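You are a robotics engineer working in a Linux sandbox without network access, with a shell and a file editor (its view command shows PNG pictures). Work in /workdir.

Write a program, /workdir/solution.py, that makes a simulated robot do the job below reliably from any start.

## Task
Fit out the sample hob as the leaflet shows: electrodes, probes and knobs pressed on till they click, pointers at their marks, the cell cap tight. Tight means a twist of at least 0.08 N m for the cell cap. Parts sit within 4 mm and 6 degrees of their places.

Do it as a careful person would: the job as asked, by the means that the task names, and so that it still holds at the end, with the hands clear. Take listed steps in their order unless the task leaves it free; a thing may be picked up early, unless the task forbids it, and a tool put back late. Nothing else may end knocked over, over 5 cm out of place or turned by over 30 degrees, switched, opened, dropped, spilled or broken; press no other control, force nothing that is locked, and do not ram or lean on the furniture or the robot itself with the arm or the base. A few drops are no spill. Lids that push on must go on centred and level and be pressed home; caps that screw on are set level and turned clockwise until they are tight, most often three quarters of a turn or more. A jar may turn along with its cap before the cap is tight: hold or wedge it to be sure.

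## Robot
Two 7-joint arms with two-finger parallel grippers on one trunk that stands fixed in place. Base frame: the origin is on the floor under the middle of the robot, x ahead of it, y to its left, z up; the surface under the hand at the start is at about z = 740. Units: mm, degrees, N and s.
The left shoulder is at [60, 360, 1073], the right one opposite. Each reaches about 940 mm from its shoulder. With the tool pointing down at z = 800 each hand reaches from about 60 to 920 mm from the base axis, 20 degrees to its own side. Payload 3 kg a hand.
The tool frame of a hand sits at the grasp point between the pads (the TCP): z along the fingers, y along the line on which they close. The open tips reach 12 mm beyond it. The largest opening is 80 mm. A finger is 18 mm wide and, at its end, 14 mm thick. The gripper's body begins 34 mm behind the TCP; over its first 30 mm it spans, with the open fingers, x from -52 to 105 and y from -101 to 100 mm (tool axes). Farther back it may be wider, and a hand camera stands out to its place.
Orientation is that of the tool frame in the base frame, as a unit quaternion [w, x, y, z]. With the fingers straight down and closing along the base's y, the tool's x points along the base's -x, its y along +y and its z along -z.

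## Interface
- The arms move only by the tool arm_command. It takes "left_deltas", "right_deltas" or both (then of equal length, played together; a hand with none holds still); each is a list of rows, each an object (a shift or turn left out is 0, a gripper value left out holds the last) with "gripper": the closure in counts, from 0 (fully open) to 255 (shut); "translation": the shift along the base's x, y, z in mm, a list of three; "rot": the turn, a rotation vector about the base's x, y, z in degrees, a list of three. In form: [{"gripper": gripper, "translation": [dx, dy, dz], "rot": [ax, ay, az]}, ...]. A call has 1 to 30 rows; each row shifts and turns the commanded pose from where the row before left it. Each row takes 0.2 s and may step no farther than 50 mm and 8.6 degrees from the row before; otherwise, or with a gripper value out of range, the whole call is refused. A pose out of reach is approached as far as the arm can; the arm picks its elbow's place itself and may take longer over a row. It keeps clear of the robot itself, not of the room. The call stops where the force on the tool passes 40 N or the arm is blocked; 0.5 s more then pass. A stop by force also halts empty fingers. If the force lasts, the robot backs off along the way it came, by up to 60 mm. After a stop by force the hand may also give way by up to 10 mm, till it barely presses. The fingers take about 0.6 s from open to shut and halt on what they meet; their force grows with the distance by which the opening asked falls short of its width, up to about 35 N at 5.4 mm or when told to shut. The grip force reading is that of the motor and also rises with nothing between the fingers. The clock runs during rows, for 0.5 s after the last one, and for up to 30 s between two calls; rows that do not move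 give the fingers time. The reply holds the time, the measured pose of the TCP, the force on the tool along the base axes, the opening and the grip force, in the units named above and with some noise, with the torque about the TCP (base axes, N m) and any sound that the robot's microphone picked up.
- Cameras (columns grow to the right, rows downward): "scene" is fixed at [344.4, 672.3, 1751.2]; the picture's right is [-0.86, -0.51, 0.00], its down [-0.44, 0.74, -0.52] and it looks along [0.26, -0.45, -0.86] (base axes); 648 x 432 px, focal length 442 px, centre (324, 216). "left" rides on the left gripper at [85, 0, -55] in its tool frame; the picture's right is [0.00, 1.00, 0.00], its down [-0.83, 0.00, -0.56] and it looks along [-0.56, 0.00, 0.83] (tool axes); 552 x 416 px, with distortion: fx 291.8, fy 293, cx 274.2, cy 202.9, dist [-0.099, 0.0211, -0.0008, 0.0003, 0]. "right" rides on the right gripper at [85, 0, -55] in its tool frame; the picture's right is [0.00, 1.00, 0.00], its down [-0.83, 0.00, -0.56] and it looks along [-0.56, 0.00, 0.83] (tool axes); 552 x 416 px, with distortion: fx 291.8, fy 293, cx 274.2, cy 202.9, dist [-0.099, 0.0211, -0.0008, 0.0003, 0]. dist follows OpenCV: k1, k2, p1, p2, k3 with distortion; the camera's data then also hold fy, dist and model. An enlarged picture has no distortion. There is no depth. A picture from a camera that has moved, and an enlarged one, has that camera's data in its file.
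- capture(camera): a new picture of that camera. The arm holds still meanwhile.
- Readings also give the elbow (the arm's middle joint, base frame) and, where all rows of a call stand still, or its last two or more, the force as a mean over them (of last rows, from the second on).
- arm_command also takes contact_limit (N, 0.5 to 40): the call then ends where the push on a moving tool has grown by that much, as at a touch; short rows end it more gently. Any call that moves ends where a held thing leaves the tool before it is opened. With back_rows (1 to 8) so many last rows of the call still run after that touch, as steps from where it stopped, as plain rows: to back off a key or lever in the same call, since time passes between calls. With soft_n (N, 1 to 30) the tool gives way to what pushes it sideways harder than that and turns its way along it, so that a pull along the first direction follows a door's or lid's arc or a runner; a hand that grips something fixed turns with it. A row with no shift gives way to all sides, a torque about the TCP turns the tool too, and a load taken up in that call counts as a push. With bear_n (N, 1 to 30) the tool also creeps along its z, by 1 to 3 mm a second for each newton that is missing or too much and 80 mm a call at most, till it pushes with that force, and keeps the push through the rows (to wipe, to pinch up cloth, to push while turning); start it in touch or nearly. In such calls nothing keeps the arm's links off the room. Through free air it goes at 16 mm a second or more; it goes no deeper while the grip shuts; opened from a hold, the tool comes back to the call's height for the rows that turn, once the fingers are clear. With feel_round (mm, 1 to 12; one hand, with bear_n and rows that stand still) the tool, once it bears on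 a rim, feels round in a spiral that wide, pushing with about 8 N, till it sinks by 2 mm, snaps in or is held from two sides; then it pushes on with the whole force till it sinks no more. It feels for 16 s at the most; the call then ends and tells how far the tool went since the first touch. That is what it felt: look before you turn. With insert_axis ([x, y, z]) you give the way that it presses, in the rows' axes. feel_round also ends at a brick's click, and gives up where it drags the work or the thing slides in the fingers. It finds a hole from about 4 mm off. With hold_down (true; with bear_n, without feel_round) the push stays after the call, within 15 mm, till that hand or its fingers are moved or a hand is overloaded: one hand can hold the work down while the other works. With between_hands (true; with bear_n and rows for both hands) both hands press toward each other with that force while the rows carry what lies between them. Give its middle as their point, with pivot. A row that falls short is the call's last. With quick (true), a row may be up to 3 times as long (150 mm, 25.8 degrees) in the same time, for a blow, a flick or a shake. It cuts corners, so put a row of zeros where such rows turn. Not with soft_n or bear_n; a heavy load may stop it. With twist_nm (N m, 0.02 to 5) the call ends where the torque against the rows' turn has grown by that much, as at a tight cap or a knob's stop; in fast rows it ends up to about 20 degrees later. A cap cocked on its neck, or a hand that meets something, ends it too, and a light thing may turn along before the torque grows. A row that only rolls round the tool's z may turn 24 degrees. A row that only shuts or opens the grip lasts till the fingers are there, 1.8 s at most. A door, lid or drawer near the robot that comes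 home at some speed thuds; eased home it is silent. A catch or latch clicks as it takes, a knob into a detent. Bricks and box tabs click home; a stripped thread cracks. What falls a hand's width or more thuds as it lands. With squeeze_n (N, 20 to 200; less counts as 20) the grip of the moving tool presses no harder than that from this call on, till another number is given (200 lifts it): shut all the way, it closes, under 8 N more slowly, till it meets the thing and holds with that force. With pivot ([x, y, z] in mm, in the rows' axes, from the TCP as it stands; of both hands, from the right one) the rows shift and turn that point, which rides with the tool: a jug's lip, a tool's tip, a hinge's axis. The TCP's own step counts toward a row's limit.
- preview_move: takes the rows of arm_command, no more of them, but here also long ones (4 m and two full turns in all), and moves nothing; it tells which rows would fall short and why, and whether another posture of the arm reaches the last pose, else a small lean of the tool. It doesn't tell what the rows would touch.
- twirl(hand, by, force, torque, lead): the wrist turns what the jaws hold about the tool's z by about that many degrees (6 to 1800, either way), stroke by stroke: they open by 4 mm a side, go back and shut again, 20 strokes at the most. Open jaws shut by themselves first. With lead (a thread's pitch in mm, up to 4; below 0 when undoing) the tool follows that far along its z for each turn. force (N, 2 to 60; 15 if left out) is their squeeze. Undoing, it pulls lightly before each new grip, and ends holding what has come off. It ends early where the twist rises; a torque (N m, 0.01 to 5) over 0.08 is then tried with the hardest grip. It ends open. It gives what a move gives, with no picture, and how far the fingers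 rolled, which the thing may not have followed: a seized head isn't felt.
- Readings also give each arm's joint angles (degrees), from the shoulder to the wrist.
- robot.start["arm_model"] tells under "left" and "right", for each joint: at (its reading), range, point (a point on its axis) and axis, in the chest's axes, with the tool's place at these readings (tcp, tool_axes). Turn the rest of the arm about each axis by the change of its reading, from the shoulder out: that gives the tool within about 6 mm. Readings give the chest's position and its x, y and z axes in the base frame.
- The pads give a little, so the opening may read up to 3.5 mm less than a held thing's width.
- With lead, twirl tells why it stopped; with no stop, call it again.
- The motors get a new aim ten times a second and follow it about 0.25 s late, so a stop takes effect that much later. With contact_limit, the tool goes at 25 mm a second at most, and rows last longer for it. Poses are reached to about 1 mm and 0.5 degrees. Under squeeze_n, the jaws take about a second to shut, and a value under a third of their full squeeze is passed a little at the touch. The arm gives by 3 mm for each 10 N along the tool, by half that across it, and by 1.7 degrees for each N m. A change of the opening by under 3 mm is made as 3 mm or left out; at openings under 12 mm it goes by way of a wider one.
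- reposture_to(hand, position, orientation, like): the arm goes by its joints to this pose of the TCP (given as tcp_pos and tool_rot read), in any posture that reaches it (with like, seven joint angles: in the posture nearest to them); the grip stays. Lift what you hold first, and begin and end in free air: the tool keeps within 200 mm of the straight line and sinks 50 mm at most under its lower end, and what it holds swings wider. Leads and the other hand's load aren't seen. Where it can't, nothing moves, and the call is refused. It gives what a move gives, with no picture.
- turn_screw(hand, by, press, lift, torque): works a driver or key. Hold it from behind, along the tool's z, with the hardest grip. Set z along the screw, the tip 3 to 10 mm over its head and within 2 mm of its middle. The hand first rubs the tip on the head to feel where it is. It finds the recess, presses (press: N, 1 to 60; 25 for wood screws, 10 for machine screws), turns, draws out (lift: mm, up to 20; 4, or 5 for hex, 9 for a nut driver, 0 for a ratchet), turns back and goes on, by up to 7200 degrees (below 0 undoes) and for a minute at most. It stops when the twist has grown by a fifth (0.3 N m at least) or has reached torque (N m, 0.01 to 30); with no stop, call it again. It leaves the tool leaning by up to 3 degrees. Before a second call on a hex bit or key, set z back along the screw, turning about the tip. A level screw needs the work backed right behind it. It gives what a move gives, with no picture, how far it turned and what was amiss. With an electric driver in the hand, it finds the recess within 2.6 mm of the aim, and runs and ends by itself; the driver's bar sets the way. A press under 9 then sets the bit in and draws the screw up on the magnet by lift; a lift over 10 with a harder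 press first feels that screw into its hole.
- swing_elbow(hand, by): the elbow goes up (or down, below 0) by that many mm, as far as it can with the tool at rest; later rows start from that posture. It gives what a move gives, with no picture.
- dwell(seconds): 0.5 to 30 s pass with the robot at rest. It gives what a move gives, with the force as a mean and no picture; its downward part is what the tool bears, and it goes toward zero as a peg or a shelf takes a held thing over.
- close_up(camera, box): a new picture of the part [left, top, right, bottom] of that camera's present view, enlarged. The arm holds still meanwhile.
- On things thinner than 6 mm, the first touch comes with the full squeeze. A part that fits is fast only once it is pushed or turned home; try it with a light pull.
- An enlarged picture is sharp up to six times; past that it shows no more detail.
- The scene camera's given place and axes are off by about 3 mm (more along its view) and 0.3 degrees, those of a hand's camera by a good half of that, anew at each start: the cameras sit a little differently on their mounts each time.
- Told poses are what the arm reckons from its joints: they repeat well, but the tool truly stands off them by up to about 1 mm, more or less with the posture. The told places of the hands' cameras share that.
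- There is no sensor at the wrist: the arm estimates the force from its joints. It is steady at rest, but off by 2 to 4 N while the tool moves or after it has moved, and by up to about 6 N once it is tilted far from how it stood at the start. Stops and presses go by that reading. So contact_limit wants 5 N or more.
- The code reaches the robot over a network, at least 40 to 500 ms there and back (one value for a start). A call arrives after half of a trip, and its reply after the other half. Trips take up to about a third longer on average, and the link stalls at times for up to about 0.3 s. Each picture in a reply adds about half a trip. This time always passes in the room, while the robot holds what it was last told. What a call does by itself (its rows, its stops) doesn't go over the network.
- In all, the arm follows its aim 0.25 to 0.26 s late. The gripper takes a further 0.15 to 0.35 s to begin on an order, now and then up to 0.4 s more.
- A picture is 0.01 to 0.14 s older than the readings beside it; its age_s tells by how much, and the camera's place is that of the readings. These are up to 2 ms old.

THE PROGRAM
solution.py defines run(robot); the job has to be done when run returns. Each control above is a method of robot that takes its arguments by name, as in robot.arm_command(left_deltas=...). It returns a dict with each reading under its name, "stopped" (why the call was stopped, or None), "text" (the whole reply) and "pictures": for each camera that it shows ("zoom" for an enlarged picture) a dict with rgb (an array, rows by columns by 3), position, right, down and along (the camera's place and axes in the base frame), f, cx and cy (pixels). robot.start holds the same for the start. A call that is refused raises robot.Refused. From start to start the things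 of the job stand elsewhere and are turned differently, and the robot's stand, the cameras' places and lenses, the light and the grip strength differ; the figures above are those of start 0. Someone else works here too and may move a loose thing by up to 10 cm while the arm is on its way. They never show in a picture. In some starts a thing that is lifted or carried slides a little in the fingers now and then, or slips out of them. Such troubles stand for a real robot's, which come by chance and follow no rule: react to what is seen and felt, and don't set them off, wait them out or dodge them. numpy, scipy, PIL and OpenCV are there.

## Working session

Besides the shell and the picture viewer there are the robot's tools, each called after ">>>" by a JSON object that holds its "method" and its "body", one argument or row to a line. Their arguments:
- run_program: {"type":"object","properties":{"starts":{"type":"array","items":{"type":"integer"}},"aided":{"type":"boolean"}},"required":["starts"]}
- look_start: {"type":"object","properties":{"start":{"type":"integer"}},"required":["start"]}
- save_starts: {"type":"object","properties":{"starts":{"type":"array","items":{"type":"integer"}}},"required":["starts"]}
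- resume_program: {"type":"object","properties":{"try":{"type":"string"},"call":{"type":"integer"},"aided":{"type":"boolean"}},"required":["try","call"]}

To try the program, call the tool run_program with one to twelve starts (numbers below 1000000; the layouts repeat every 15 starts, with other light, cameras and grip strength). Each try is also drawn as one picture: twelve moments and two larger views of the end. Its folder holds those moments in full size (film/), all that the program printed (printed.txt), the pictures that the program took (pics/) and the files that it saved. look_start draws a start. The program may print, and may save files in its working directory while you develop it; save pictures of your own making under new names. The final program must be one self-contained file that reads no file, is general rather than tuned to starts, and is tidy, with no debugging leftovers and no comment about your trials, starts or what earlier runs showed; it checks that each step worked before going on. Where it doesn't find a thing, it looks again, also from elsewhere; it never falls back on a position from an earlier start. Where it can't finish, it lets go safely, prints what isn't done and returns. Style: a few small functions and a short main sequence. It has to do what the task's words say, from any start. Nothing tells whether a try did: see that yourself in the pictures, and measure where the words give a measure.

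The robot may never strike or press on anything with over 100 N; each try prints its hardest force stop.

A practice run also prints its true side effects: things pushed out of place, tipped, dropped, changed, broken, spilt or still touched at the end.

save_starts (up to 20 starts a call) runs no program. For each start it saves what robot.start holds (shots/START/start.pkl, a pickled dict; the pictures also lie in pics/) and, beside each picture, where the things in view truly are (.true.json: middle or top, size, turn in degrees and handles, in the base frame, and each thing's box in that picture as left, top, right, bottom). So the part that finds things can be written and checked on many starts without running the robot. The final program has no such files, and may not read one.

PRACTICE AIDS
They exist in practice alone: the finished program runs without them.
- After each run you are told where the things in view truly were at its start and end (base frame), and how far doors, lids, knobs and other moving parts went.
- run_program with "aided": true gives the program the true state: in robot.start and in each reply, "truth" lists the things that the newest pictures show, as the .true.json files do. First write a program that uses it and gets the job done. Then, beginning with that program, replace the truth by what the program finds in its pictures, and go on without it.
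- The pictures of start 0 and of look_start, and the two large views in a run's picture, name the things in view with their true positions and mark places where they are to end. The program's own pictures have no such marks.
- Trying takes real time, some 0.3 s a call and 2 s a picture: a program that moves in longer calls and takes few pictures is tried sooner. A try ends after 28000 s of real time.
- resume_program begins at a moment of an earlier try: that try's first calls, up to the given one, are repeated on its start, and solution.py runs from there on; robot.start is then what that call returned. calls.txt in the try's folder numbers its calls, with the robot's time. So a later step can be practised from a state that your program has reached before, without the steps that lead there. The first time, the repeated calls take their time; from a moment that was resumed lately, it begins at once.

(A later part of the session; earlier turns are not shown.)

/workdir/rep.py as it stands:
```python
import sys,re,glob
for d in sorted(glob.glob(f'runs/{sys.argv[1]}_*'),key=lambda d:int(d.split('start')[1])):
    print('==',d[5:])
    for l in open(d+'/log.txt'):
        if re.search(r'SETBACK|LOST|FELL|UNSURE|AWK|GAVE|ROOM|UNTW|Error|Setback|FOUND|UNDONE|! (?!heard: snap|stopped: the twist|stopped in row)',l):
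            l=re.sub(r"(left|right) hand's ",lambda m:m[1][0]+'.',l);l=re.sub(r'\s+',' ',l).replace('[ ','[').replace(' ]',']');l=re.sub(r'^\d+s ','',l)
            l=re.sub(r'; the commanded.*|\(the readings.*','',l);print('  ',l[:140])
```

>>> {"method": "run_program", "body": {
  "starts": [170,171,172,173,174,175,176,177,178,179,180,181]
}}

```text
start 170: the program ran to its end; ended at 758 s after 389 calls; force stops 0; side effects: none; picture: runs/044_start170/film.png
truly, at the start (base frame, mm): drip pan middle [634.0, 437.0, 747.0], turned -90.0 degrees; burner crown middle [827.0, 621.0, 753.0], turned -100.0 degrees; flame ring middle [688.0, 600.0, 746.0], turned -108.0 degrees; centre cap middle [555.0, 258.0, 748.0], turned -78.0 degrees; pan support middle [830.0, 435.0, 769.0], turned -90.0 degrees; knob seal middle [587.0, 560.0, 743.0], turned -107.0 degrees; drip pan middle [628.0, -234.0, 747.0], turned -88.0 degrees; burner crown middle [890.0, -400.0, 753.0], turned -82.0 degrees; flame ring middle [711.0, -429.0, 746.0], turned -95.0 degrees; centre cap middle [586.0, -66.0, 748.0], turned -91.0 degrees; pan support middle [826.0, -225.0, 769.0], turned -97.0 degrees; knob seal middle [592.0, -397.0, 743.0], turned -88.0 degrees; igniter cell middle [588.0, 100.0, 769.0], turned -90.0 degrees; burner electrode middle [588.0, 195.0, 767.0], turned -90.0 degrees; flame probe middle [588.0, 150.0, 767.0], turned -90.0 degrees; pointer knob middle [611.0, 305.0, 751.0], turned -99.0 degrees
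truly, at the end (base frame, mm): drip pan middle [809.0, 223.0, 805.0], turned -96.0 degrees; burner crown middle [810.0, 222.0, 816.0], turned -100.0 degrees; flame ring middle [809.0, 222.0, 828.0], turned -133.0 degrees; centre cap middle [810.0, 221.0, 828.0], turned -78.0 degrees; pan support middle [809.0, 222.0, 827.0], turned -90.0 degrees; knob seal middle [685.0, 175.0, 801.0], turned -66.0 degrees; drip pan middle [809.0, -21.0, 805.0], turned -107.0 degrees; burner crown middle [810.0, -23.0, 816.0], turned -81.0 degrees; flame ring middle [810.0, -23.0, 828.0], turned -120.0 degrees; centre cap middle [810.0, -22.0, 828.0], turned -95.0 degrees; pan support middle [809.0, -21.0, 827.0], turned -90.0 degrees; burner electrode middle [831.0, 222.0, 822.0], turned -90.0 degrees; flame probe middle [789.0, 222.0, 822.0], turned -50.0 degrees; pointer knob middle [685.0, 175.0, 817.0], turned -90.0 degrees; burner electrode middle [831.0, -22.0, 822.0], turned -85.0 degrees; flame probe middle [789.0, -22.0, 822.0], turned -120.0 degrees
The hob is fitted out.

start 171: the program ran to its end; ended at 708 s after 355 calls; force stops 0; side effects: none; picture: runs/044_start171/film.png
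truly, at the start (base frame, mm): drip pan middle [635.0, 454.0, 747.0], turned -88.0 degrees; burner crown middle [833.0, 626.0, 753.0], turned -124.0 degrees; flame ring middle [713.0, 629.0, 746.0], turned -91.0 degrees; centre cap middle [612.0, 277.0, 748.0], turned -80.0 degrees; pan support middle [827.0, 432.0, 769.0], turned -92.0 degrees; knob seal middle [616.0, 587.0, 743.0], turned -64.0 degrees; drip pan middle [676.0, -243.0, 747.0], turned -99.0 degrees; burner crown middle [835.0, -402.0, 753.0], turned -83.0 degrees; flame ring middle [706.0, -406.0, 746.0], turned -77.0 degrees; centre cap middle [559.0, -76.0, 748.0], turned -85.0 degrees; pan support middle [863.0, -247.0, 769.0], turned -94.0 degrees; knob seal middle [592.0, -391.0, 743.0], turned -70.0 degrees; igniter cell middle [588.0, 100.0, 769.0], turned -90.0 degrees; burner electrode middle [588.0, 195.0, 767.0], turned -90.0 degrees; flame probe middle [588.0, 150.0, 767.0], turned -90.0 degrees; pointer knob middle [608.0, 343.0, 751.0], turned -69.0 degrees
truly, at the end (base frame, mm): drip pan middle [810.0, 221.0, 805.0], turned -85.0 degrees; burner crown middle [810.0, 222.0, 816.0], turned -124.0 degrees; flame ring middle [810.0, 222.0, 828.0], turned -89.0 degrees; centre cap middle [811.0, 222.0, 828.0], turned -80.0 degrees; pan support middle [812.0, 220.0, 827.0], turned -90.0 degrees; knob seal middle [685.0, 175.0, 801.0], turned -87.0 degrees; drip pan middle [810.0, -24.0, 805.0], turned -121.0 degrees; burner crown middle [811.0, -22.0, 816.0], turned -78.0 degrees; flame ring middle [810.0, -23.0, 828.0], turned -102.0 degrees; centre cap middle [810.0, -22.0, 828.0], turned -79.0 degrees; pan support middle [809.0, -24.0, 827.0], turned -90.0 degrees; knob seal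 middle [684.0, 24.0, 801.0], turned -67.0 degrees; igniter cell middle [685.0, 100.0, 797.0], turned -109.0 degrees; burner electrode middle [832.0, 222.0, 822.0], turned -90.0 degrees; flame probe middle [789.0, 222.0, 822.0], turned -51.0 degrees; pointer knob middle [685.0, 175.0, 817.0], turned -91.0 degrees
The hob is fitted out.

start 172: the program ran to its end; ended at 760 s after 366 calls; force stops 0; side effects: none; picture: runs/044_start172/film.png
truly, at the start (base frame, mm): drip pan middle [615.0, 436.0, 747.0], turned -90.0 degrees; burner crown middle [850.0, 614.0, 753.0], turned -57.0 degrees; flame ring middle [707.0, 597.0, 746.0], turned -91.0 degrees; centre cap middle [608.0, 265.0, 748.0], turned -61.0 degrees; pan support middle [817.0, 440.0, 769.0], turned -89.0 degrees; knob seal middle [562.0, 569.0, 743.0], turned -95.0 degrees; drip pan middle [653.0, -255.0, 747.0], turned -87.0 degrees; burner crown middle [917.0, -399.0, 753.0], turned -64.0 degrees; flame ring middle [700.0, -421.0, 746.0], turned -104.0 degrees; centre cap middle [575.0, -76.0, 748.0], turned -99.0 degrees; pan support middle [835.0, -232.0, 769.0], turned -92.0 degrees; knob seal middle [582.0, -401.0, 743.0], turned -78.0 degrees; igniter cell middle [588.0, 100.0, 769.0], turned -90.0 degrees; burner electrode middle [588.0, 195.0, 767.0], turned -90.0 degrees; flame probe middle [588.0, 150.0, 767.0], turned -90.0 degrees; pointer knob middle [603.0, 325.0, 751.0], turned -79.0 degrees
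truly, at the end (base frame, mm): drip pan middle [810.0, 222.0, 805.0], turned -90.0 degrees; burner crown middle [810.0, 221.0, 816.0], turned -57.0 degrees; flame ring middle [810.0, 221.0, 828.0], turned -136.0 degrees; centre cap middle [810.0, 222.0, 828.0], turned -61.0 degrees; pan support middle [812.0, 223.0, 827.0], turned -90.0 degrees; knob seal middle [685.0, 175.0, 801.0], turned -5.0 degrees; drip pan middle [811.0, -23.0, 805.0], turned -108.0 degrees; burner crown middle [811.0, -22.0, 816.0], turned -54.0 degrees; flame ring middle [810.0, -23.0, 828.0], turned -125.0 degrees; centre cap middle [810.0, -22.0, 828.0], turned -89.0 degrees; pan support middle [811.0, -23.0, 827.0], turned -90.0 degrees; knob seal middle [684.0, 25.0, 801.0], turned -77.0 degrees; igniter cell middle [685.0, 101.0, 797.0], turned -80.0 degrees; burner electrode middle [832.0, 222.0, 822.0], turned -90.0 degrees; flame probe middle [789.0, 222.0, 822.0], turned -50.0 degrees; pointer knob middle [685.0, 175.0, 817.0], turned -90.0 degrees
The hob is fitted out.

start 173: the program ran to its end; ended at 759 s after 395 calls; force stops 0; side effects: none; picture: runs/044_start173/film.png
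truly, at the start (base frame, mm): drip pan middle [638.0, 447.0, 747.0], turned -99.0 degrees; burner crown middle [846.0, 604.0, 753.0], turned -104.0 degrees; flame ring middle [693.0, 596.0, 746.0], turned -98.0 degrees; centre cap middle [566.0, 258.0, 748.0], turned -89.0 degrees; pan support middle [827.0, 435.0, 769.0], turned -91.0 degrees; knob seal middle [573.0, 608.0, 743.0], turned -89.0 degrees; drip pan middle [627.0, -235.0, 747.0], turned -90.0 degrees; burner crown middle [868.0, -407.0, 753.0], turned -112.0 degrees; flame ring middle [690.0, -371.0, 746.0], turned -93.0 degrees; centre cap middle [596.0, -61.0, 748.0], turned -92.0 degrees; pan support middle [918.0, -238.0, 769.0], turned -88.0 degrees; knob seal middle [593.0, -363.0, 743.0], turned -98.0 degrees; igniter cell middle [588.0, 100.0, 769.0], turned -90.0 degrees; burner electrode middle [588.0, 195.0, 767.0], turned -90.0 degrees; flame probe middle [588.0, 150.0, 767.0], turned -90.0 degrees; pointer knob middle [578.0, 329.0, 751.0], turned -105.0 degrees
truly, at the end (base frame, mm): drip pan middle [809.0, 223.0, 805.0], turned -101.0 degrees; burner crown middle [811.0, 222.0, 816.0], turned -105.0 degrees; flame ring middle [811.0, 222.0, 828.0], turned -97.0 degrees; centre cap middle [811.0, 222.0, 828.0], turned -91.0 degrees; pan support middle [808.0, 223.0, 827.0], turned -91.0 degrees; knob seal middle [685.0, 176.0, 801.0], turned 0.0 degrees; drip pan middle [810.0, -23.0, 805.0], turned -105.0 degrees; burner crown middle [810.0, -22.0, 816.0], turned -89.0 degrees; flame ring middle [811.0, -23.0, 828.0], turned -119.0 degrees; centre cap middle [811.0, -22.0, 828.0], turned -92.0 degrees; pan support middle [810.0, -22.0, 827.0], turned -90.0 degrees; igniter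 cell middle [686.0, 100.0, 797.0], turned -55.0 degrees; burner electrode middle [832.0, 222.0, 822.0], turned -91.0 degrees; flame probe middle [789.0, 222.0, 822.0], turned -50.0 degrees; pointer knob middle [685.0, 175.0, 817.0], turned -90.0 degrees; burner electrode middle [832.0, -22.0, 822.0], turned -85.0 degrees
The hob is fitted out.

start 174: the program ran to its end; ended at 802 s after 366 calls; force stops 0; side effects: none; picture: runs/044_start174/film.png
truly, at the start (base frame, mm): drip pan middle [621.0, 454.0, 747.0], turned -95.0 degrees; burner crown middle [861.0, 562.0, 753.0], turned -89.0 degrees; flame ring middle [694.0, 610.0, 746.0], turned -84.0 degrees; centre cap middle [568.0, 275.0, 748.0], turned -86.0 degrees; pan support middle [831.0, 424.0, 769.0], turned -90.0 degrees; knob seal middle [578.0, 580.0, 743.0], turned -89.0 degrees; drip pan middle [634.0, -249.0, 747.0], turned -77.0 degrees; burner crown middle [842.0, -409.0, 753.0], turned -64.0 degrees; flame ring middle [701.0, -419.0, 746.0], turned -79.0 degrees; centre cap middle [610.0, -59.0, 748.0], turned -71.0 degrees; pan support middle [861.0, -242.0, 769.0], turned -87.0 degrees; knob seal middle [595.0, -371.0, 743.0], turned -90.0 degrees; igniter cell middle [588.0, 100.0, 769.0], turned -90.0 degrees; burner electrode middle [588.0, 195.0, 767.0], turned -90.0 degrees; flame probe middle [588.0, 150.0, 767.0], turned -90.0 degrees; pointer knob middle [607.0, 332.0, 751.0], turned -87.0 degrees
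truly, at the end (base frame, mm): drip pan middle [809.0, 223.0, 805.0], turned -99.0 degrees; burner crown middle [811.0, 222.0, 816.0], turned -89.0 degrees; flame ring middle [811.0, 221.0, 828.0], turned -160.0 degrees; centre cap middle [810.0, 221.0, 828.0], turned -86.0 degrees; pan support middle [809.0, 223.0, 827.0], turned -90.0 degrees; knob seal middle [684.0, 175.0, 801.0], turned 1.0 degrees; drip pan middle [809.0, -22.0, 805.0], turned -93.0 degrees; burner crown middle [810.0, -23.0, 816.0], turned -59.0 degrees; flame ring middle [809.0, -23.0, 828.0], turned -99.0 degrees; centre cap middle [810.0, -22.0, 828.0], turned -76.0 degrees; pan support middle [807.0, -23.0, 827.0], turned -90.0 degrees; knob seal middle [685.0, 24.0, 801.0], turned -91.0 degrees; igniter cell middle [685.0, 99.0, 797.0], turned -115.0 degrees; burner electrode middle [832.0, 222.0, 822.0], turned -90.0 degrees; flame probe middle [789.0, 222.0, 822.0], turned -53.0 degrees; pointer knob middle [685.0, 175.0, 817.0], turned -90.0 degrees
The hob is fitted out.

start 175: the program ran to its end; ended at 989 s after 393 calls; force stops 0; side effects: none; picture: runs/044_start175/film.png
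truly, at the start (base frame, mm): drip pan middle [642.0, 450.0, 747.0], turned -87.0 degrees; burner crown middle [854.0, 636.0, 753.0], turned -79.0 degrees; flame ring middle [703.0, 594.0, 746.0], turned -101.0 degrees; centre cap middle [614.0, 260.0, 748.0], turned -87.0 degrees; pan support middle [835.0, 416.0, 769.0], turned -91.0 degrees; knob seal middle [613.0, 571.0, 743.0], turned -87.0 degrees; drip pan middle [678.0, -242.0, 747.0], turned -87.0 degrees; burner crown middle [884.0, -430.0, 753.0], turned -76.0 degrees; flame ring middle [690.0, -384.0, 746.0], turned -97.0 degrees; centre cap middle [561.0, -58.0, 748.0], turned -118.0 degrees; pan support middle [859.0, -239.0, 769.0], turned -80.0 degrees; knob seal middle [587.0, -418.0, 743.0], turned -96.0 degrees; igniter cell middle [588.0, 100.0, 769.0], turned -90.0 degrees; burner electrode middle [588.0, 195.0, 767.0], turned -90.0 degrees; flame probe middle [588.0, 150.0, 767.0], turned -90.0 degrees; pointer knob middle [554.0, 299.0, 751.0], turned -90.0 degrees
truly, at the end (base frame, mm): drip pan middle [810.0, 223.0, 805.0], turned -85.0 degrees; burner crown middle [811.0, 223.0, 816.0], turned -82.0 degrees; flame ring middle [811.0, 222.0, 828.0], turned -102.0 degrees; centre cap middle [810.0, 222.0, 828.0], turned -87.0 degrees; pan support middle [811.0, 223.0, 827.0], turned -90.0 degrees; knob seal middle [685.0, 175.0, 801.0], turned 3.0 degrees; drip pan middle [810.0, -23.0, 805.0], turned -91.0 degrees; burner crown middle [810.0, -21.0, 816.0], turned -77.0 degrees; flame ring middle [810.0, -22.0, 828.0], turned -124.0 degrees; centre cap middle [810.0, -22.0, 828.0], turned -118.0 degrees; pan support middle [811.0, -23.0, 827.0], turned -90.0 degrees; igniter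 cell middle [686.0, 100.0, 797.0], turned -144.0 degrees; burner electrode middle [832.0, 222.0, 822.0], turned -90.0 degrees; flame probe middle [789.0, 222.0, 822.0], turned -50.0 degrees; pointer knob middle [685.0, 175.0, 817.0], turned -90.0 degrees; burner electrode middle [832.0, -22.0, 822.0], turned -85.0 degrees
The hob is fitted out.

start 176: the program ran to its end; ended at 757 s after 379 calls; force stops 0; side effects: none; picture: runs/044_start176/film.png
truly, at the start (base frame, mm): drip pan middle [643.0, 436.0, 747.0], turned -90.0 degrees; burner crown middle [822.0, 599.0, 753.0], turned -100.0 degrees; flame ring middle [685.0, 585.0, 746.0], turned -100.0 degrees; centre cap middle [582.0, 271.0, 748.0], turned -82.0 degrees; pan support middle [825.0, 428.0, 769.0], turned -96.0 degrees; knob seal middle [590.0, 590.0, 743.0], turned -110.0 degrees; drip pan middle [625.0, -249.0, 747.0], turned -83.0 degrees; burner crown middle [844.0, -395.0, 753.0], turned -91.0 degrees; flame ring middle [687.0, -404.0, 746.0], turned -93.0 degrees; centre cap middle [553.0, -61.0, 748.0], turned -84.0 degrees; pan support middle [823.0, -227.0, 769.0], turned -85.0 degrees; knob seal middle [585.0, -414.0, 743.0], turned -72.0 degrees; igniter cell middle [588.0, 100.0, 769.0], turned -90.0 degrees; burner electrode middle [588.0, 195.0, 767.0], turned -90.0 degrees; flame probe middle [588.0, 150.0, 767.0], turned -90.0 degrees; pointer knob middle [605.0, 323.0, 751.0], turned -96.0 degrees
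truly, at the end (base frame, mm): drip pan middle [810.0, 222.0, 805.0], turned -89.0 degrees; burner crown middle [811.0, 221.0, 816.0], turned -101.0 degrees; flame ring middle [811.0, 221.0, 828.0], turned -15.0 degrees; centre cap middle [810.0, 221.0, 828.0], turned -82.0 degrees; pan support middle [809.0, 223.0, 827.0], turned -91.0 degrees; knob seal middle [685.0, 174.0, 801.0], turned -23.0 degrees; drip pan middle [810.0, -22.0, 805.0], turned -99.0 degrees; burner crown middle [811.0, -23.0, 816.0], turned -6.0 degrees; flame ring middle [810.0, -23.0, 828.0], turned -118.0 degrees; centre cap middle [811.0, -23.0, 828.0], turned -84.0 degrees; pan support middle [810.0, -21.0, 827.0], turned -90.0 degrees; knob seal middle [685.0, 25.0, 801.0], turned -67.0 degrees; igniter cell middle [685.0, 100.0, 797.0], turned -114.0 degrees; burner electrode middle [832.0, 222.0, 822.0], turned -90.0 degrees; flame probe middle [789.0, 222.0, 822.0], turned -50.0 degrees; pointer knob middle [685.0, 175.0, 817.0], turned -89.0 degrees
The hob is fitted out.

start 177: the program ran to its end; ended at 705 s after 377 calls; force stops 0; side effects: none; picture: runs/044_start177/film.png
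truly, at the start (base frame, mm): drip pan middle [645.0, 430.0, 747.0], turned -90.0 degrees; burner crown middle [868.0, 605.0, 753.0], turned -95.0 degrees; flame ring middle [696.0, 619.0, 746.0], turned -109.0 degrees; centre cap middle [565.0, 259.0, 748.0], turned -75.0 degrees; pan support middle [819.0, 428.0, 769.0], turned -86.0 degrees; knob seal middle [571.0, 559.0, 743.0], turned -84.0 degrees; drip pan middle [645.0, -230.0, 747.0], turned -90.0 degrees; burner crown middle [835.0, -404.0, 753.0], turned -113.0 degrees; flame ring middle [709.0, -376.0, 746.0], turned -102.0 degrees; centre cap middle [604.0, -76.0, 748.0], turned -106.0 degrees; pan support middle [870.0, -230.0, 769.0], turned -79.0 degrees; knob seal middle [580.0, -408.0, 743.0], turned -96.0 degrees; igniter cell middle [588.0, 100.0, 769.0], turned -90.0 degrees; burner electrode middle [588.0, 195.0, 767.0], turned -90.0 degrees; flame probe middle [588.0, 150.0, 767.0], turned -90.0 degrees; pointer knob middle [583.0, 315.0, 751.0], turned -90.0 degrees
truly, at the end (base frame, mm): drip pan middle [809.0, 223.0, 805.0], turned -92.0 degrees; burner crown middle [811.0, 222.0, 816.0], turned -95.0 degrees; flame ring middle [810.0, 222.0, 828.0], turned -111.0 degrees; centre cap middle [810.0, 221.0, 828.0], turned -75.0 degrees; pan support middle [810.0, 223.0, 827.0], turned -90.0 degrees; knob seal middle [685.0, 175.0, 801.0], turned 7.0 degrees; drip pan middle [811.0, -23.0, 805.0], turned -105.0 degrees; burner crown middle [810.0, -23.0, 816.0], turned -92.0 degrees; flame ring middle [810.0, -23.0, 828.0], turned -127.0 degrees; centre cap middle [810.0, -22.0, 828.0], turned -106.0 degrees; pan support middle [811.0, -23.0, 827.0], turned 0.0 degrees; knob seal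 middle [685.0, 25.0, 801.0], turned -96.0 degrees; igniter cell middle [685.0, 101.0, 797.0], turned -100.0 degrees; burner electrode middle [831.0, 222.0, 822.0], turned -88.0 degrees; flame probe middle [789.0, 222.0, 822.0], turned -50.0 degrees; pointer knob middle [685.0, 175.0, 817.0], turned -90.0 degrees
The hob is fitted out.

start 178: the program ran to its end; ended at 2915 s after 780 calls; force stops 0; side effects: none; picture: runs/044_start178/film.png
truly, at the start (base frame, mm): drip pan middle [645.0, 430.0, 747.0], turned -90.0 degrees; burner crown middle [871.0, 607.0, 753.0], turned -93.0 degrees; flame ring middle [696.0, 577.0, 746.0], turned -86.0 degrees; centre cap middle [604.0, 261.0, 748.0], turned -91.0 degrees; pan support middle [817.0, 428.0, 769.0], turned -95.0 degrees; knob seal middle [583.0, 565.0, 743.0], turned -71.0 degrees; drip pan middle [677.0, -235.0, 747.0], turned -90.0 degrees; burner crown middle [851.0, -417.0, 753.0], turned -74.0 degrees; flame ring middle [707.0, -381.0, 746.0], turned -84.0 degrees; centre cap middle [587.0, -70.0, 748.0], turned -101.0 degrees; pan support middle [868.0, -240.0, 769.0], turned -87.0 degrees; knob seal middle [563.0, -404.0, 743.0], turned -94.0 degrees; igniter cell middle [588.0, 100.0, 769.0], turned -90.0 degrees; burner electrode middle [588.0, 195.0, 767.0], turned -90.0 degrees; flame probe middle [588.0, 150.0, 767.0], turned -90.0 degrees; pointer knob middle [612.0, 309.0, 751.0], turned -90.0 degrees
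truly, at the end (base frame, mm): drip pan middle [810.0, 221.0, 805.0], turned -93.0 degrees; burner crown middle [809.0, 221.0, 816.0], turned -135.0 degrees; flame ring middle [809.0, 221.0, 828.0], turned -36.0 degrees; centre cap middle [810.0, 220.0, 828.0], turned -103.0 degrees; pan support middle [810.0, 223.0, 827.0], turned -90.0 degrees; knob seal middle [685.0, 173.0, 801.0], turned 22.0 degrees; drip pan middle [809.0, -24.0, 805.0], turned -110.0 degrees; burner crown middle [809.0, -23.0, 816.0], turned -67.0 degrees; flame ring middle [808.0, -23.0, 828.0], turned -103.0 degrees; centre cap middle [810.0, -24.0, 828.0], turned -101.0 degrees; pan support middle [810.0, -23.0, 827.0], turned -90.0 degrees; knob seal middle [685.0, 22.0, 801.0], turned -94.0 degrees; igniter cell middle [685.0, 98.0, 797.0], turned -50.0 degrees; burner electrode middle [831.0, 220.0, 822.0], turned 95.0 degrees; flame probe middle [788.0, 220.0, 822.0], turned -51.0 degrees; pointer knob middle [612.0, 309.0, 751.0], turned -90.0 degrees
Not done: left hand's knob, right hand's knob seal, right hand's knob.

start 179: the program ran to its end; ended at 808 s after 381 calls; force stops 0; side effects: none; picture: runs/044_start179/film.png
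truly, at the start (base frame, mm): drip pan middle [649.0, 434.0, 747.0], turned -90.0 degrees; burner crown middle [867.0, 606.0, 753.0], turned -83.0 degrees; flame ring middle [680.0, 591.0, 746.0], turned -85.0 degrees; centre cap middle [618.0, 274.0, 748.0], turned -81.0 degrees; pan support middle [830.0, 435.0, 769.0], turned -90.0 degrees; knob seal middle [572.0, 548.0, 743.0], turned -87.0 degrees; drip pan middle [643.0, -243.0, 747.0], turned -96.0 degrees; burner crown middle [852.0, -426.0, 753.0], turned -102.0 degrees; flame ring middle [694.0, -419.0, 746.0], turned -85.0 degrees; centre cap middle [584.0, -66.0, 748.0], turned -60.0 degrees; pan support middle [820.0, -219.0, 769.0], turned -88.0 degrees; knob seal middle [584.0, -377.0, 743.0], turned -120.0 degrees; igniter cell middle [588.0, 100.0, 769.0], turned -90.0 degrees; burner electrode middle [588.0, 195.0, 767.0], turned -90.0 degrees; flame probe middle [588.0, 150.0, 767.0], turned -90.0 degrees; pointer knob middle [584.0, 323.0, 751.0], turned -91.0 degrees
truly, at the end (base frame, mm): drip pan middle [809.0, 223.0, 805.0], turned -89.0 degrees; burner crown middle [810.0, 221.0, 816.0], turned -86.0 degrees; flame ring middle [811.0, 221.0, 828.0], turned -84.0 degrees; centre cap middle [811.0, 222.0, 828.0], turned -81.0 degrees; pan support middle [809.0, 222.0, 827.0], turned -90.0 degrees; knob seal middle [684.0, 175.0, 801.0], turned 3.0 degrees; drip pan middle [810.0, -24.0, 805.0], turned -114.0 degrees; burner crown middle [810.0, -21.0, 816.0], turned -97.0 degrees; flame ring middle [809.0, -21.0, 828.0], turned -109.0 degrees; centre cap middle [811.0, -22.0, 828.0], turned -65.0 degrees; pan support middle [810.0, -25.0, 827.0], turned -90.0 degrees; knob seal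 middle [684.0, 25.0, 801.0], turned -113.0 degrees; igniter cell middle [685.0, 100.0, 797.0], turned -101.0 degrees; burner electrode middle [831.0, 222.0, 822.0], turned -90.0 degrees; flame probe middle [789.0, 222.0, 822.0], turned -50.0 degrees; pointer knob middle [685.0, 175.0, 817.0], turned -90.0 degrees
The hob is fitted out.

start 180: the program ran to its end; ended at 857 s after 365 calls; force stops 0; side effects: none; picture: runs/044_start180/film.png
truly, at the start (base frame, mm): drip pan middle [618.0, 442.0, 747.0], turned -95.0 degrees; burner crown middle [826.0, 608.0, 753.0], turned -99.0 degrees; flame ring middle [700.0, 588.0, 746.0], turned -80.0 degrees; centre cap middle [567.0, 276.0, 748.0], turned -73.0 degrees; pan support middle [821.0, 422.0, 769.0], turned -89.0 degrees; knob seal middle [577.0, 565.0, 743.0], turned -80.0 degrees; drip pan middle [619.0, -253.0, 747.0], turned -89.0 degrees; burner crown middle [820.0, -385.0, 753.0], turned -118.0 degrees; flame ring middle [687.0, -418.0, 746.0], turned -102.0 degrees; centre cap middle [583.0, -77.0, 748.0], turned -71.0 degrees; pan support middle [865.0, -225.0, 769.0], turned -86.0 degrees; knob seal middle [589.0, -390.0, 743.0], turned -106.0 degrees; igniter cell middle [588.0, 100.0, 769.0], turned -90.0 degrees; burner electrode middle [588.0, 195.0, 767.0], turned -90.0 degrees; flame probe middle [588.0, 150.0, 767.0], turned -90.0 degrees; pointer knob middle [588.0, 328.0, 751.0], turned -90.0 degrees
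truly, at the end (base frame, mm): drip pan middle [809.0, 223.0, 805.0], turned -97.0 degrees; burner crown middle [810.0, 221.0, 816.0], turned -98.0 degrees; flame ring middle [810.0, 220.0, 828.0], turned 20.0 degrees; centre cap middle [810.0, 221.0, 828.0], turned -72.0 degrees; pan support middle [808.0, 223.0, 827.0], turned -90.0 degrees; knob seal middle [686.0, 175.0, 801.0], turned 11.0 degrees; drip pan middle [810.0, -23.0, 805.0], turned -106.0 degrees; burner crown middle [810.0, -22.0, 816.0], turned -98.0 degrees; flame ring middle [809.0, -23.0, 828.0], turned -129.0 degrees; centre cap middle [810.0, -22.0, 828.0], turned -76.0 degrees; pan support middle [811.0, -22.0, 827.0], turned -90.0 degrees; knob seal middle [685.0, 25.0, 801.0], turned -113.0 degrees; igniter cell middle [685.0, 101.0, 797.0], turned -105.0 degrees; burner electrode middle [832.0, 222.0, 822.0], turned -80.0 degrees; flame probe middle [789.0, 222.0, 822.0], turned -55.0 degrees; pointer knob middle [685.0, 175.0, 817.0], turned -89.0 degrees
The hob is fitted out.

start 181: the program ran to its end; ended at 733 s after 390 calls; force stops 0; side effects: none; picture: runs/044_start181/film.png
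truly, at the start (base frame, mm): drip pan middle [632.0, 445.0, 747.0], turned -93.0 degrees; burner crown middle [844.0, 590.0, 753.0], turned -70.0 degrees; flame ring middle [707.0, 625.0, 746.0], turned -88.0 degrees; centre cap middle [576.0, 262.0, 748.0], turned -59.0 degrees; pan support middle [830.0, 435.0, 769.0], turned -90.0 degrees; knob seal middle [610.0, 593.0, 743.0], turned -99.0 degrees; drip pan middle [679.0, -258.0, 747.0], turned -89.0 degrees; burner crown middle [846.0, -406.0, 753.0], turned -54.0 degrees; flame ring middle [688.0, -402.0, 746.0], turned -81.0 degrees; centre cap middle [568.0, -64.0, 748.0], turned -69.0 degrees; pan support middle [858.0, -228.0, 769.0], turned -100.0 degrees; knob seal middle [593.0, -411.0, 743.0], turned -96.0 degrees; igniter cell middle [588.0, 100.0, 769.0], turned -90.0 degrees; burner electrode middle [588.0, 195.0, 767.0], turned -90.0 degrees; flame probe middle [588.0, 150.0, 767.0], turned -90.0 degrees; pointer knob middle [569.0, 327.0, 751.0], turned -99.0 degrees
truly, at the end (base frame, mm): drip pan middle [811.0, 222.0, 805.0], turned -95.0 degrees; burner crown middle [810.0, 221.0, 816.0], turned -70.0 degrees; flame ring middle [810.0, 222.0, 828.0], turned -98.0 degrees; centre cap middle [811.0, 222.0, 828.0], turned -60.0 degrees; pan support middle [811.0, 223.0, 827.0], turned -90.0 degrees; knob seal middle [685.0, 175.0, 801.0], turned -23.0 degrees; drip pan middle [811.0, -24.0, 805.0], turned -94.0 degrees; burner crown middle [811.0, -22.0, 816.0], turned 5.0 degrees; flame ring middle [811.0, -22.0, 828.0], turned -107.0 degrees; centre cap middle [810.0, -22.0, 828.0], turned -69.0 degrees; pan support middle [811.0, -25.0, 827.0], turned -90.0 degrees; knob seal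 middle [685.0, 24.0, 801.0], turned -97.0 degrees; igniter cell middle [686.0, 100.0, 797.0], turned -100.0 degrees; burner electrode middle [832.0, 222.0, 822.0], turned -90.0 degrees; flame probe middle [789.0, 222.0, 821.0], turned -30.0 degrees; pointer knob middle [685.0, 175.0, 817.0], turned -90.0 degrees
The hob is fitted out.
```

```bash
cd /workdir; python rep.py 044 | grep -v -E "rolled: 8[89]|strokes: 7" | cut -c1-130 | head -70; sq() { sed -E "s/left hand's /l./g; s/right hand's /r./g; s/  +/ /g; s/\[ /[/g; s/ \]/]/g; s/^[0-9]+s //" | cut -c1-120; }; head -60 runs/044_start178/log.txt | sq
```

```text
== 044_start170
   c299 p69 SETBACK l.knob seal stopped in row 7 (left hand): the held thing left the tool
   c300 p69 FELL l.knob seal [617.4 439. 837.7] 
   c369 p88 UNTWIST [96.2 -36.9 -107.2 112.3 -40.4 62.1 -38.2] 
== 044_start171
== 044_start172
== 044_start173
   c234 p55 SETBACK l.pan support stopped in row 4 (left hand): the held thing left the tool
   c235 p55 FELL l.pan support [825.4 431.8 860.5] 
   c271 p65 SETBACK r.pan support the r.pan support doesn't go in 
== 044_start174
== 044_start175
== 044_start176
   c184 p42 SETBACK r.crown the fingers met something above the r.crown 
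== 044_start177
== 044_start178
   c150 p33 ROOM l.centre cap 45.59 ["l.knob"] [np.float64(30.087955633013742)] 
   c173 p39 SETBACK l.crown stopped in row 13 (left hand): the held thing left the tool
   c174 p39 FELL l.crown [809.6 221.8 856.] 
   c249 p74 SETBACK l.crown no room or reach for gripping the l.crown 
   c310 p100 SETBACK l.crown the fingers didn't close on the l.crown 
   c316 p100 UNTWIST [140.7 -61.2 -135.4 84. -23.2 39.9 -10.4] 
   c420 p127 SETBACK l.pan support stopped in row 3 (left hand): the held thing left the tool
   c421 p127 FELL l.pan support [812.2 432.8 838.9] 
   c530 p152 SETBACK l.knob seal the l.knob seal doesn't go in 
   c644 p191 SETBACK r.knob seal the r.knob seal doesn't sit right 
   c662 p197 SETBACK r.knob seal no room or reach for gripping the r.knob seal 
   c688 p207 SETBACK r.knob seal no room or reach for gripping the r.knob seal 
   c716 p217 SETBACK r.knob seal the fingers met something above the r.knob seal 
   c744 p227 SETBACK r.knob seal the fingers met something above the r.knob seal 
   c772 p237 SETBACK r.knob seal the fingers met something above the r.knob seal 
== 044_start179
   c248 p60 SETBACK r.pan support the r.pan support isn't where it was 
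== 044_start180
== 044_start181
   c200 p47 SETBACK r.crown stopped in row 3 (right hand): the held thing left the tool
   c204 p47 FELL r.crown [846.3 -404.9 846.4] 
c16 p6 FIT burner [806.6 -22.3 797.5] [0.0, 0.0, 0.0, 0.0, 0.0, 0.0] 0.84
c16 p6 FIT burner [808.2 -17.5 797.5] [0.0, 0.0, 0.0, 0.0, 0.0, 0.0] 0.75
c16 p6 FIT burner [812.6 -20. 797.5] [0.0, 0.0, 0.0, 0.0, 0.0, 0.0] 0.69
c16 p6 FIT burner [809.2 -21.3 797.5] [-0.8, -2.31, 1.76, -0.1, -0.3, -0.07] 0.64
c20 p8 FIT shaft [684.3 25.3 797.5] [0.0, 0.0, 0.0, 0.0, 0.0, 0.0] 0.75
c20 p8 FIT shaft [684. 25.4 797.5] [0.0, 0.0, 0.0, 0.0, 0.0, 0.0] 0.78
c29 p11 FIT burner [810. 222. 798.2] [0.0, 0.0, 0.0, 0.0, 0.0, 0.0] 0.78
c29 p11 FIT burner [809.6 222.4 798.2] [0.0, 0.0, 0.0, 0.0, 0.0, 0.0] 0.74
c29 p11 FIT burner [810.4 221.7 798.2] [0.0, 0.0, 0.0, 0.0, 0.0, 0.0] 0.68
c29 p11 FIT burner [809.7 221.9 798.2] [0.33, -0.34, 0.07, 0.19, 0.06, -0.03] 0.66
c33 p13 FIT shaft [685.8 175.4 798.2] [0.0, 0.0, 0.0, 0.0, 0.0, 0.0] 0.83
c33 p13 FIT shaft [683.7 175.7 798.2] [0.0, 0.0, 0.0, 0.0, 0.0, 0.0] 0.84
c33 p13 FIT neck [685.6 99.8 798.2] [0.0, 0.0, 0.0, 0.0, 0.0, 0.0] 0.72
c33 p13 FIT neck [684. 99.8 798.2] [0.0, 0.0, 0.0, 0.0, 0.0, 0.0] 0.69
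c35 p14 LOC l.cell [-1. -1.3 0.] 0.63
c35 p14 PLAN l.cell [587. 100.7 744.] 0.0 [587. 100.7 796. -180. 0. 0.] 26 left
c41 p15 LOC l.cell cap [0.7 -0.9 0.] 0.76
c41 p15 PUSH [944. 402.6 740.] 0.0 [920.6 369.8 795. 190. 31.5 5.6]
c45 p16 LOC l.cell cap [1.6 -1.5 0.] 0.81
c45 p16 PUSH [943.4 433. 740.] 0.0 [921.5 400.4 795. 190. 31.5 5.6]
c48 p17 LOC l.cell cap [-0.5 -0.3 0.] 0.71
c52 p17 DOWN l.cell 0.4 entry 16.0 [0.8 0. 0.4 -0.1 -0.2 0.1] [2.5 -2.2 1.1]
c56 p18 LOC l.flame probe [-0.6 -1.8 -0.] 0.83
c56 p18 PLAN l.flame probe [587.1 150.2 746.] 5.5 [587.1 150.2 780.5 -45. 0. 0.] 23 left
c63 p18 DOWN l.flame probe 7.0 entry 10 [-0.2 -0.1 7. 0.1 -0. 0.] [2.1 -2.3 1.6]
c64 p18 ! heard: snap
c64 p18 PRESS [789.5 222. 831.3 -5. 0.5 -0.] [3.5 0.2 2.5] True
c68 p19 LOC l.electrode [1.4 -2.1 -0.] 0.75
c68 p19 PLAN l.electrode [588.8 194.9 746.] 4.52 [588.8 194.9 780.5 -0. 0. 0.] 23 left
c76 p19 DOWN l.electrode 1.1 entry 10 [0.1 0.3 1.1 0. -0.4 0.3] [-1. -1.4 2.8]
c77 p19 ! heard: snap
c77 p19 PRESS [830.9 221.9 834.3 -174.8 0.1 0.2] [-0.9 -0.6 2.9] True
c82 p20 LOC r.flame probe [-1. -0.6 -0.] 0.77
c82 p20 PLAN r.flame probe [587.3 51.5 746.] 6.84 [586.7 51.1 781.9 210. 8.7 5.] 23 right
c89 p20 DOWN r.flame probe 7.5 entry 10 [0.7 -0.4 7.5 -0.1 0.2 -0.2] [0.5 -2.5 2.8]
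c90 p20 ! heard: snap
c90 p20 PRESS [788.3 -21.8 832.9 184.6 10.1 0.6] [2.4 -2.2 1.] True
c94 p21 LOC r.electrode [-1.5 -0.5 -0.] 0.73
c94 p21 PLAN r.electrode [587.1 6.5 746.] 9.92 [585.7 6.5 782.8 180. 20. 0.] 23 right
c101 p21 DOWN r.electrode 2.1 entry 10 [0.3 -0.4 2.1 -0.1 0.5 -0.3] [0.3 -2.4 -0.2]
c102 p21 ! heard: snap
c102 p21 PRESS [830. -22.1 836.9 179.9 21. 0.1] [0.3 -2.2 -0.2] True
c106 p22 LOC r.drip pan [3.3 -0.3 0.] 0.82
c106 p22 PLAN r.drip pan [676. -233.9 740.] 3.25 [676. -302.5 757. 180. 0. 0.] 19 right
c110 p23 HELD r.drip pan [-0.3 0. -0.3] [0.4 0. 0.] 0.79 open 4.2 32.1
c113 p24 HELD r.drip pan [-0.3 0.1 1.5] [-1.4 -0.1 -0.] 0.71 open 4.2 32.0
c115 p24 DOWN r.drip pan 0.45 entry 45.0 [0.1 0.6 0.5 -0.2 -0.1 0.2] [0.5 -1.1 1.6]
c119 p25 SEAT r.drip pan [-0.3 0.5 -0.] 0.66 [-0. 0.2 0.5] 0.16 0.66 0
c121 p26 LOC r.centre cap [5.2 -0.7 0.] 0.79
c121 p26 PLAN r.centre cap [585.7 -68.3 740.] 8.0 [584.5 -68.3 757.4 180. 15. 0.] 40 right
c125 p27 HELD r.centre cap [-0.1 -0.3 -0.1] [-0.3 -0.2 -0.1] 0.92 open 27.0 32.0
c128 p28 HELD r.centre cap [0.2 -0.4 0.2] [-0.1 0.4 -0.] 0.8 open 27.0 31.9
c130 p28 DOWN r.centre cap 0.67 entry 12.0 [0.4 0.3 0.7 -0. 0.2 -0.] [0.5 -2.4 3.6]
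c134 p29 SEAT r.centre cap [-0. 0.4 0.] 0.84 [0.2 0.4 0.8] 0.13 0.85 0
c137 p30 LOC l.drip pan [0.2 -0.5 0.] 0.83
c137 p30 PLAN l.drip pan [644.9 429.7 740.] 3.0 [610.6 489.1 757. -150. 0. 0.] 19 left
c141 p31 HELD l.drip pan [-3.4 -1.4 -0.8] [-0. -0. -0.] 0.82 open 2.4 31.6
c144 p32 HELD l.drip pan [-0.4 0. 1.3] [1. -0.4 -0.] 0.62 open 2.2 31.8
c146 p32 DOWN l.drip pan 0.29 entry 45.0 [0.7 0.8 0.3 -0. -0.3 -0.5] [2.1 1.1 3.6]
c150 p33 SEAT l.drip pan [0.2 0.6 -0.] 0.66 [0.3 0.9 0.5] 0.18 0.66 0
```

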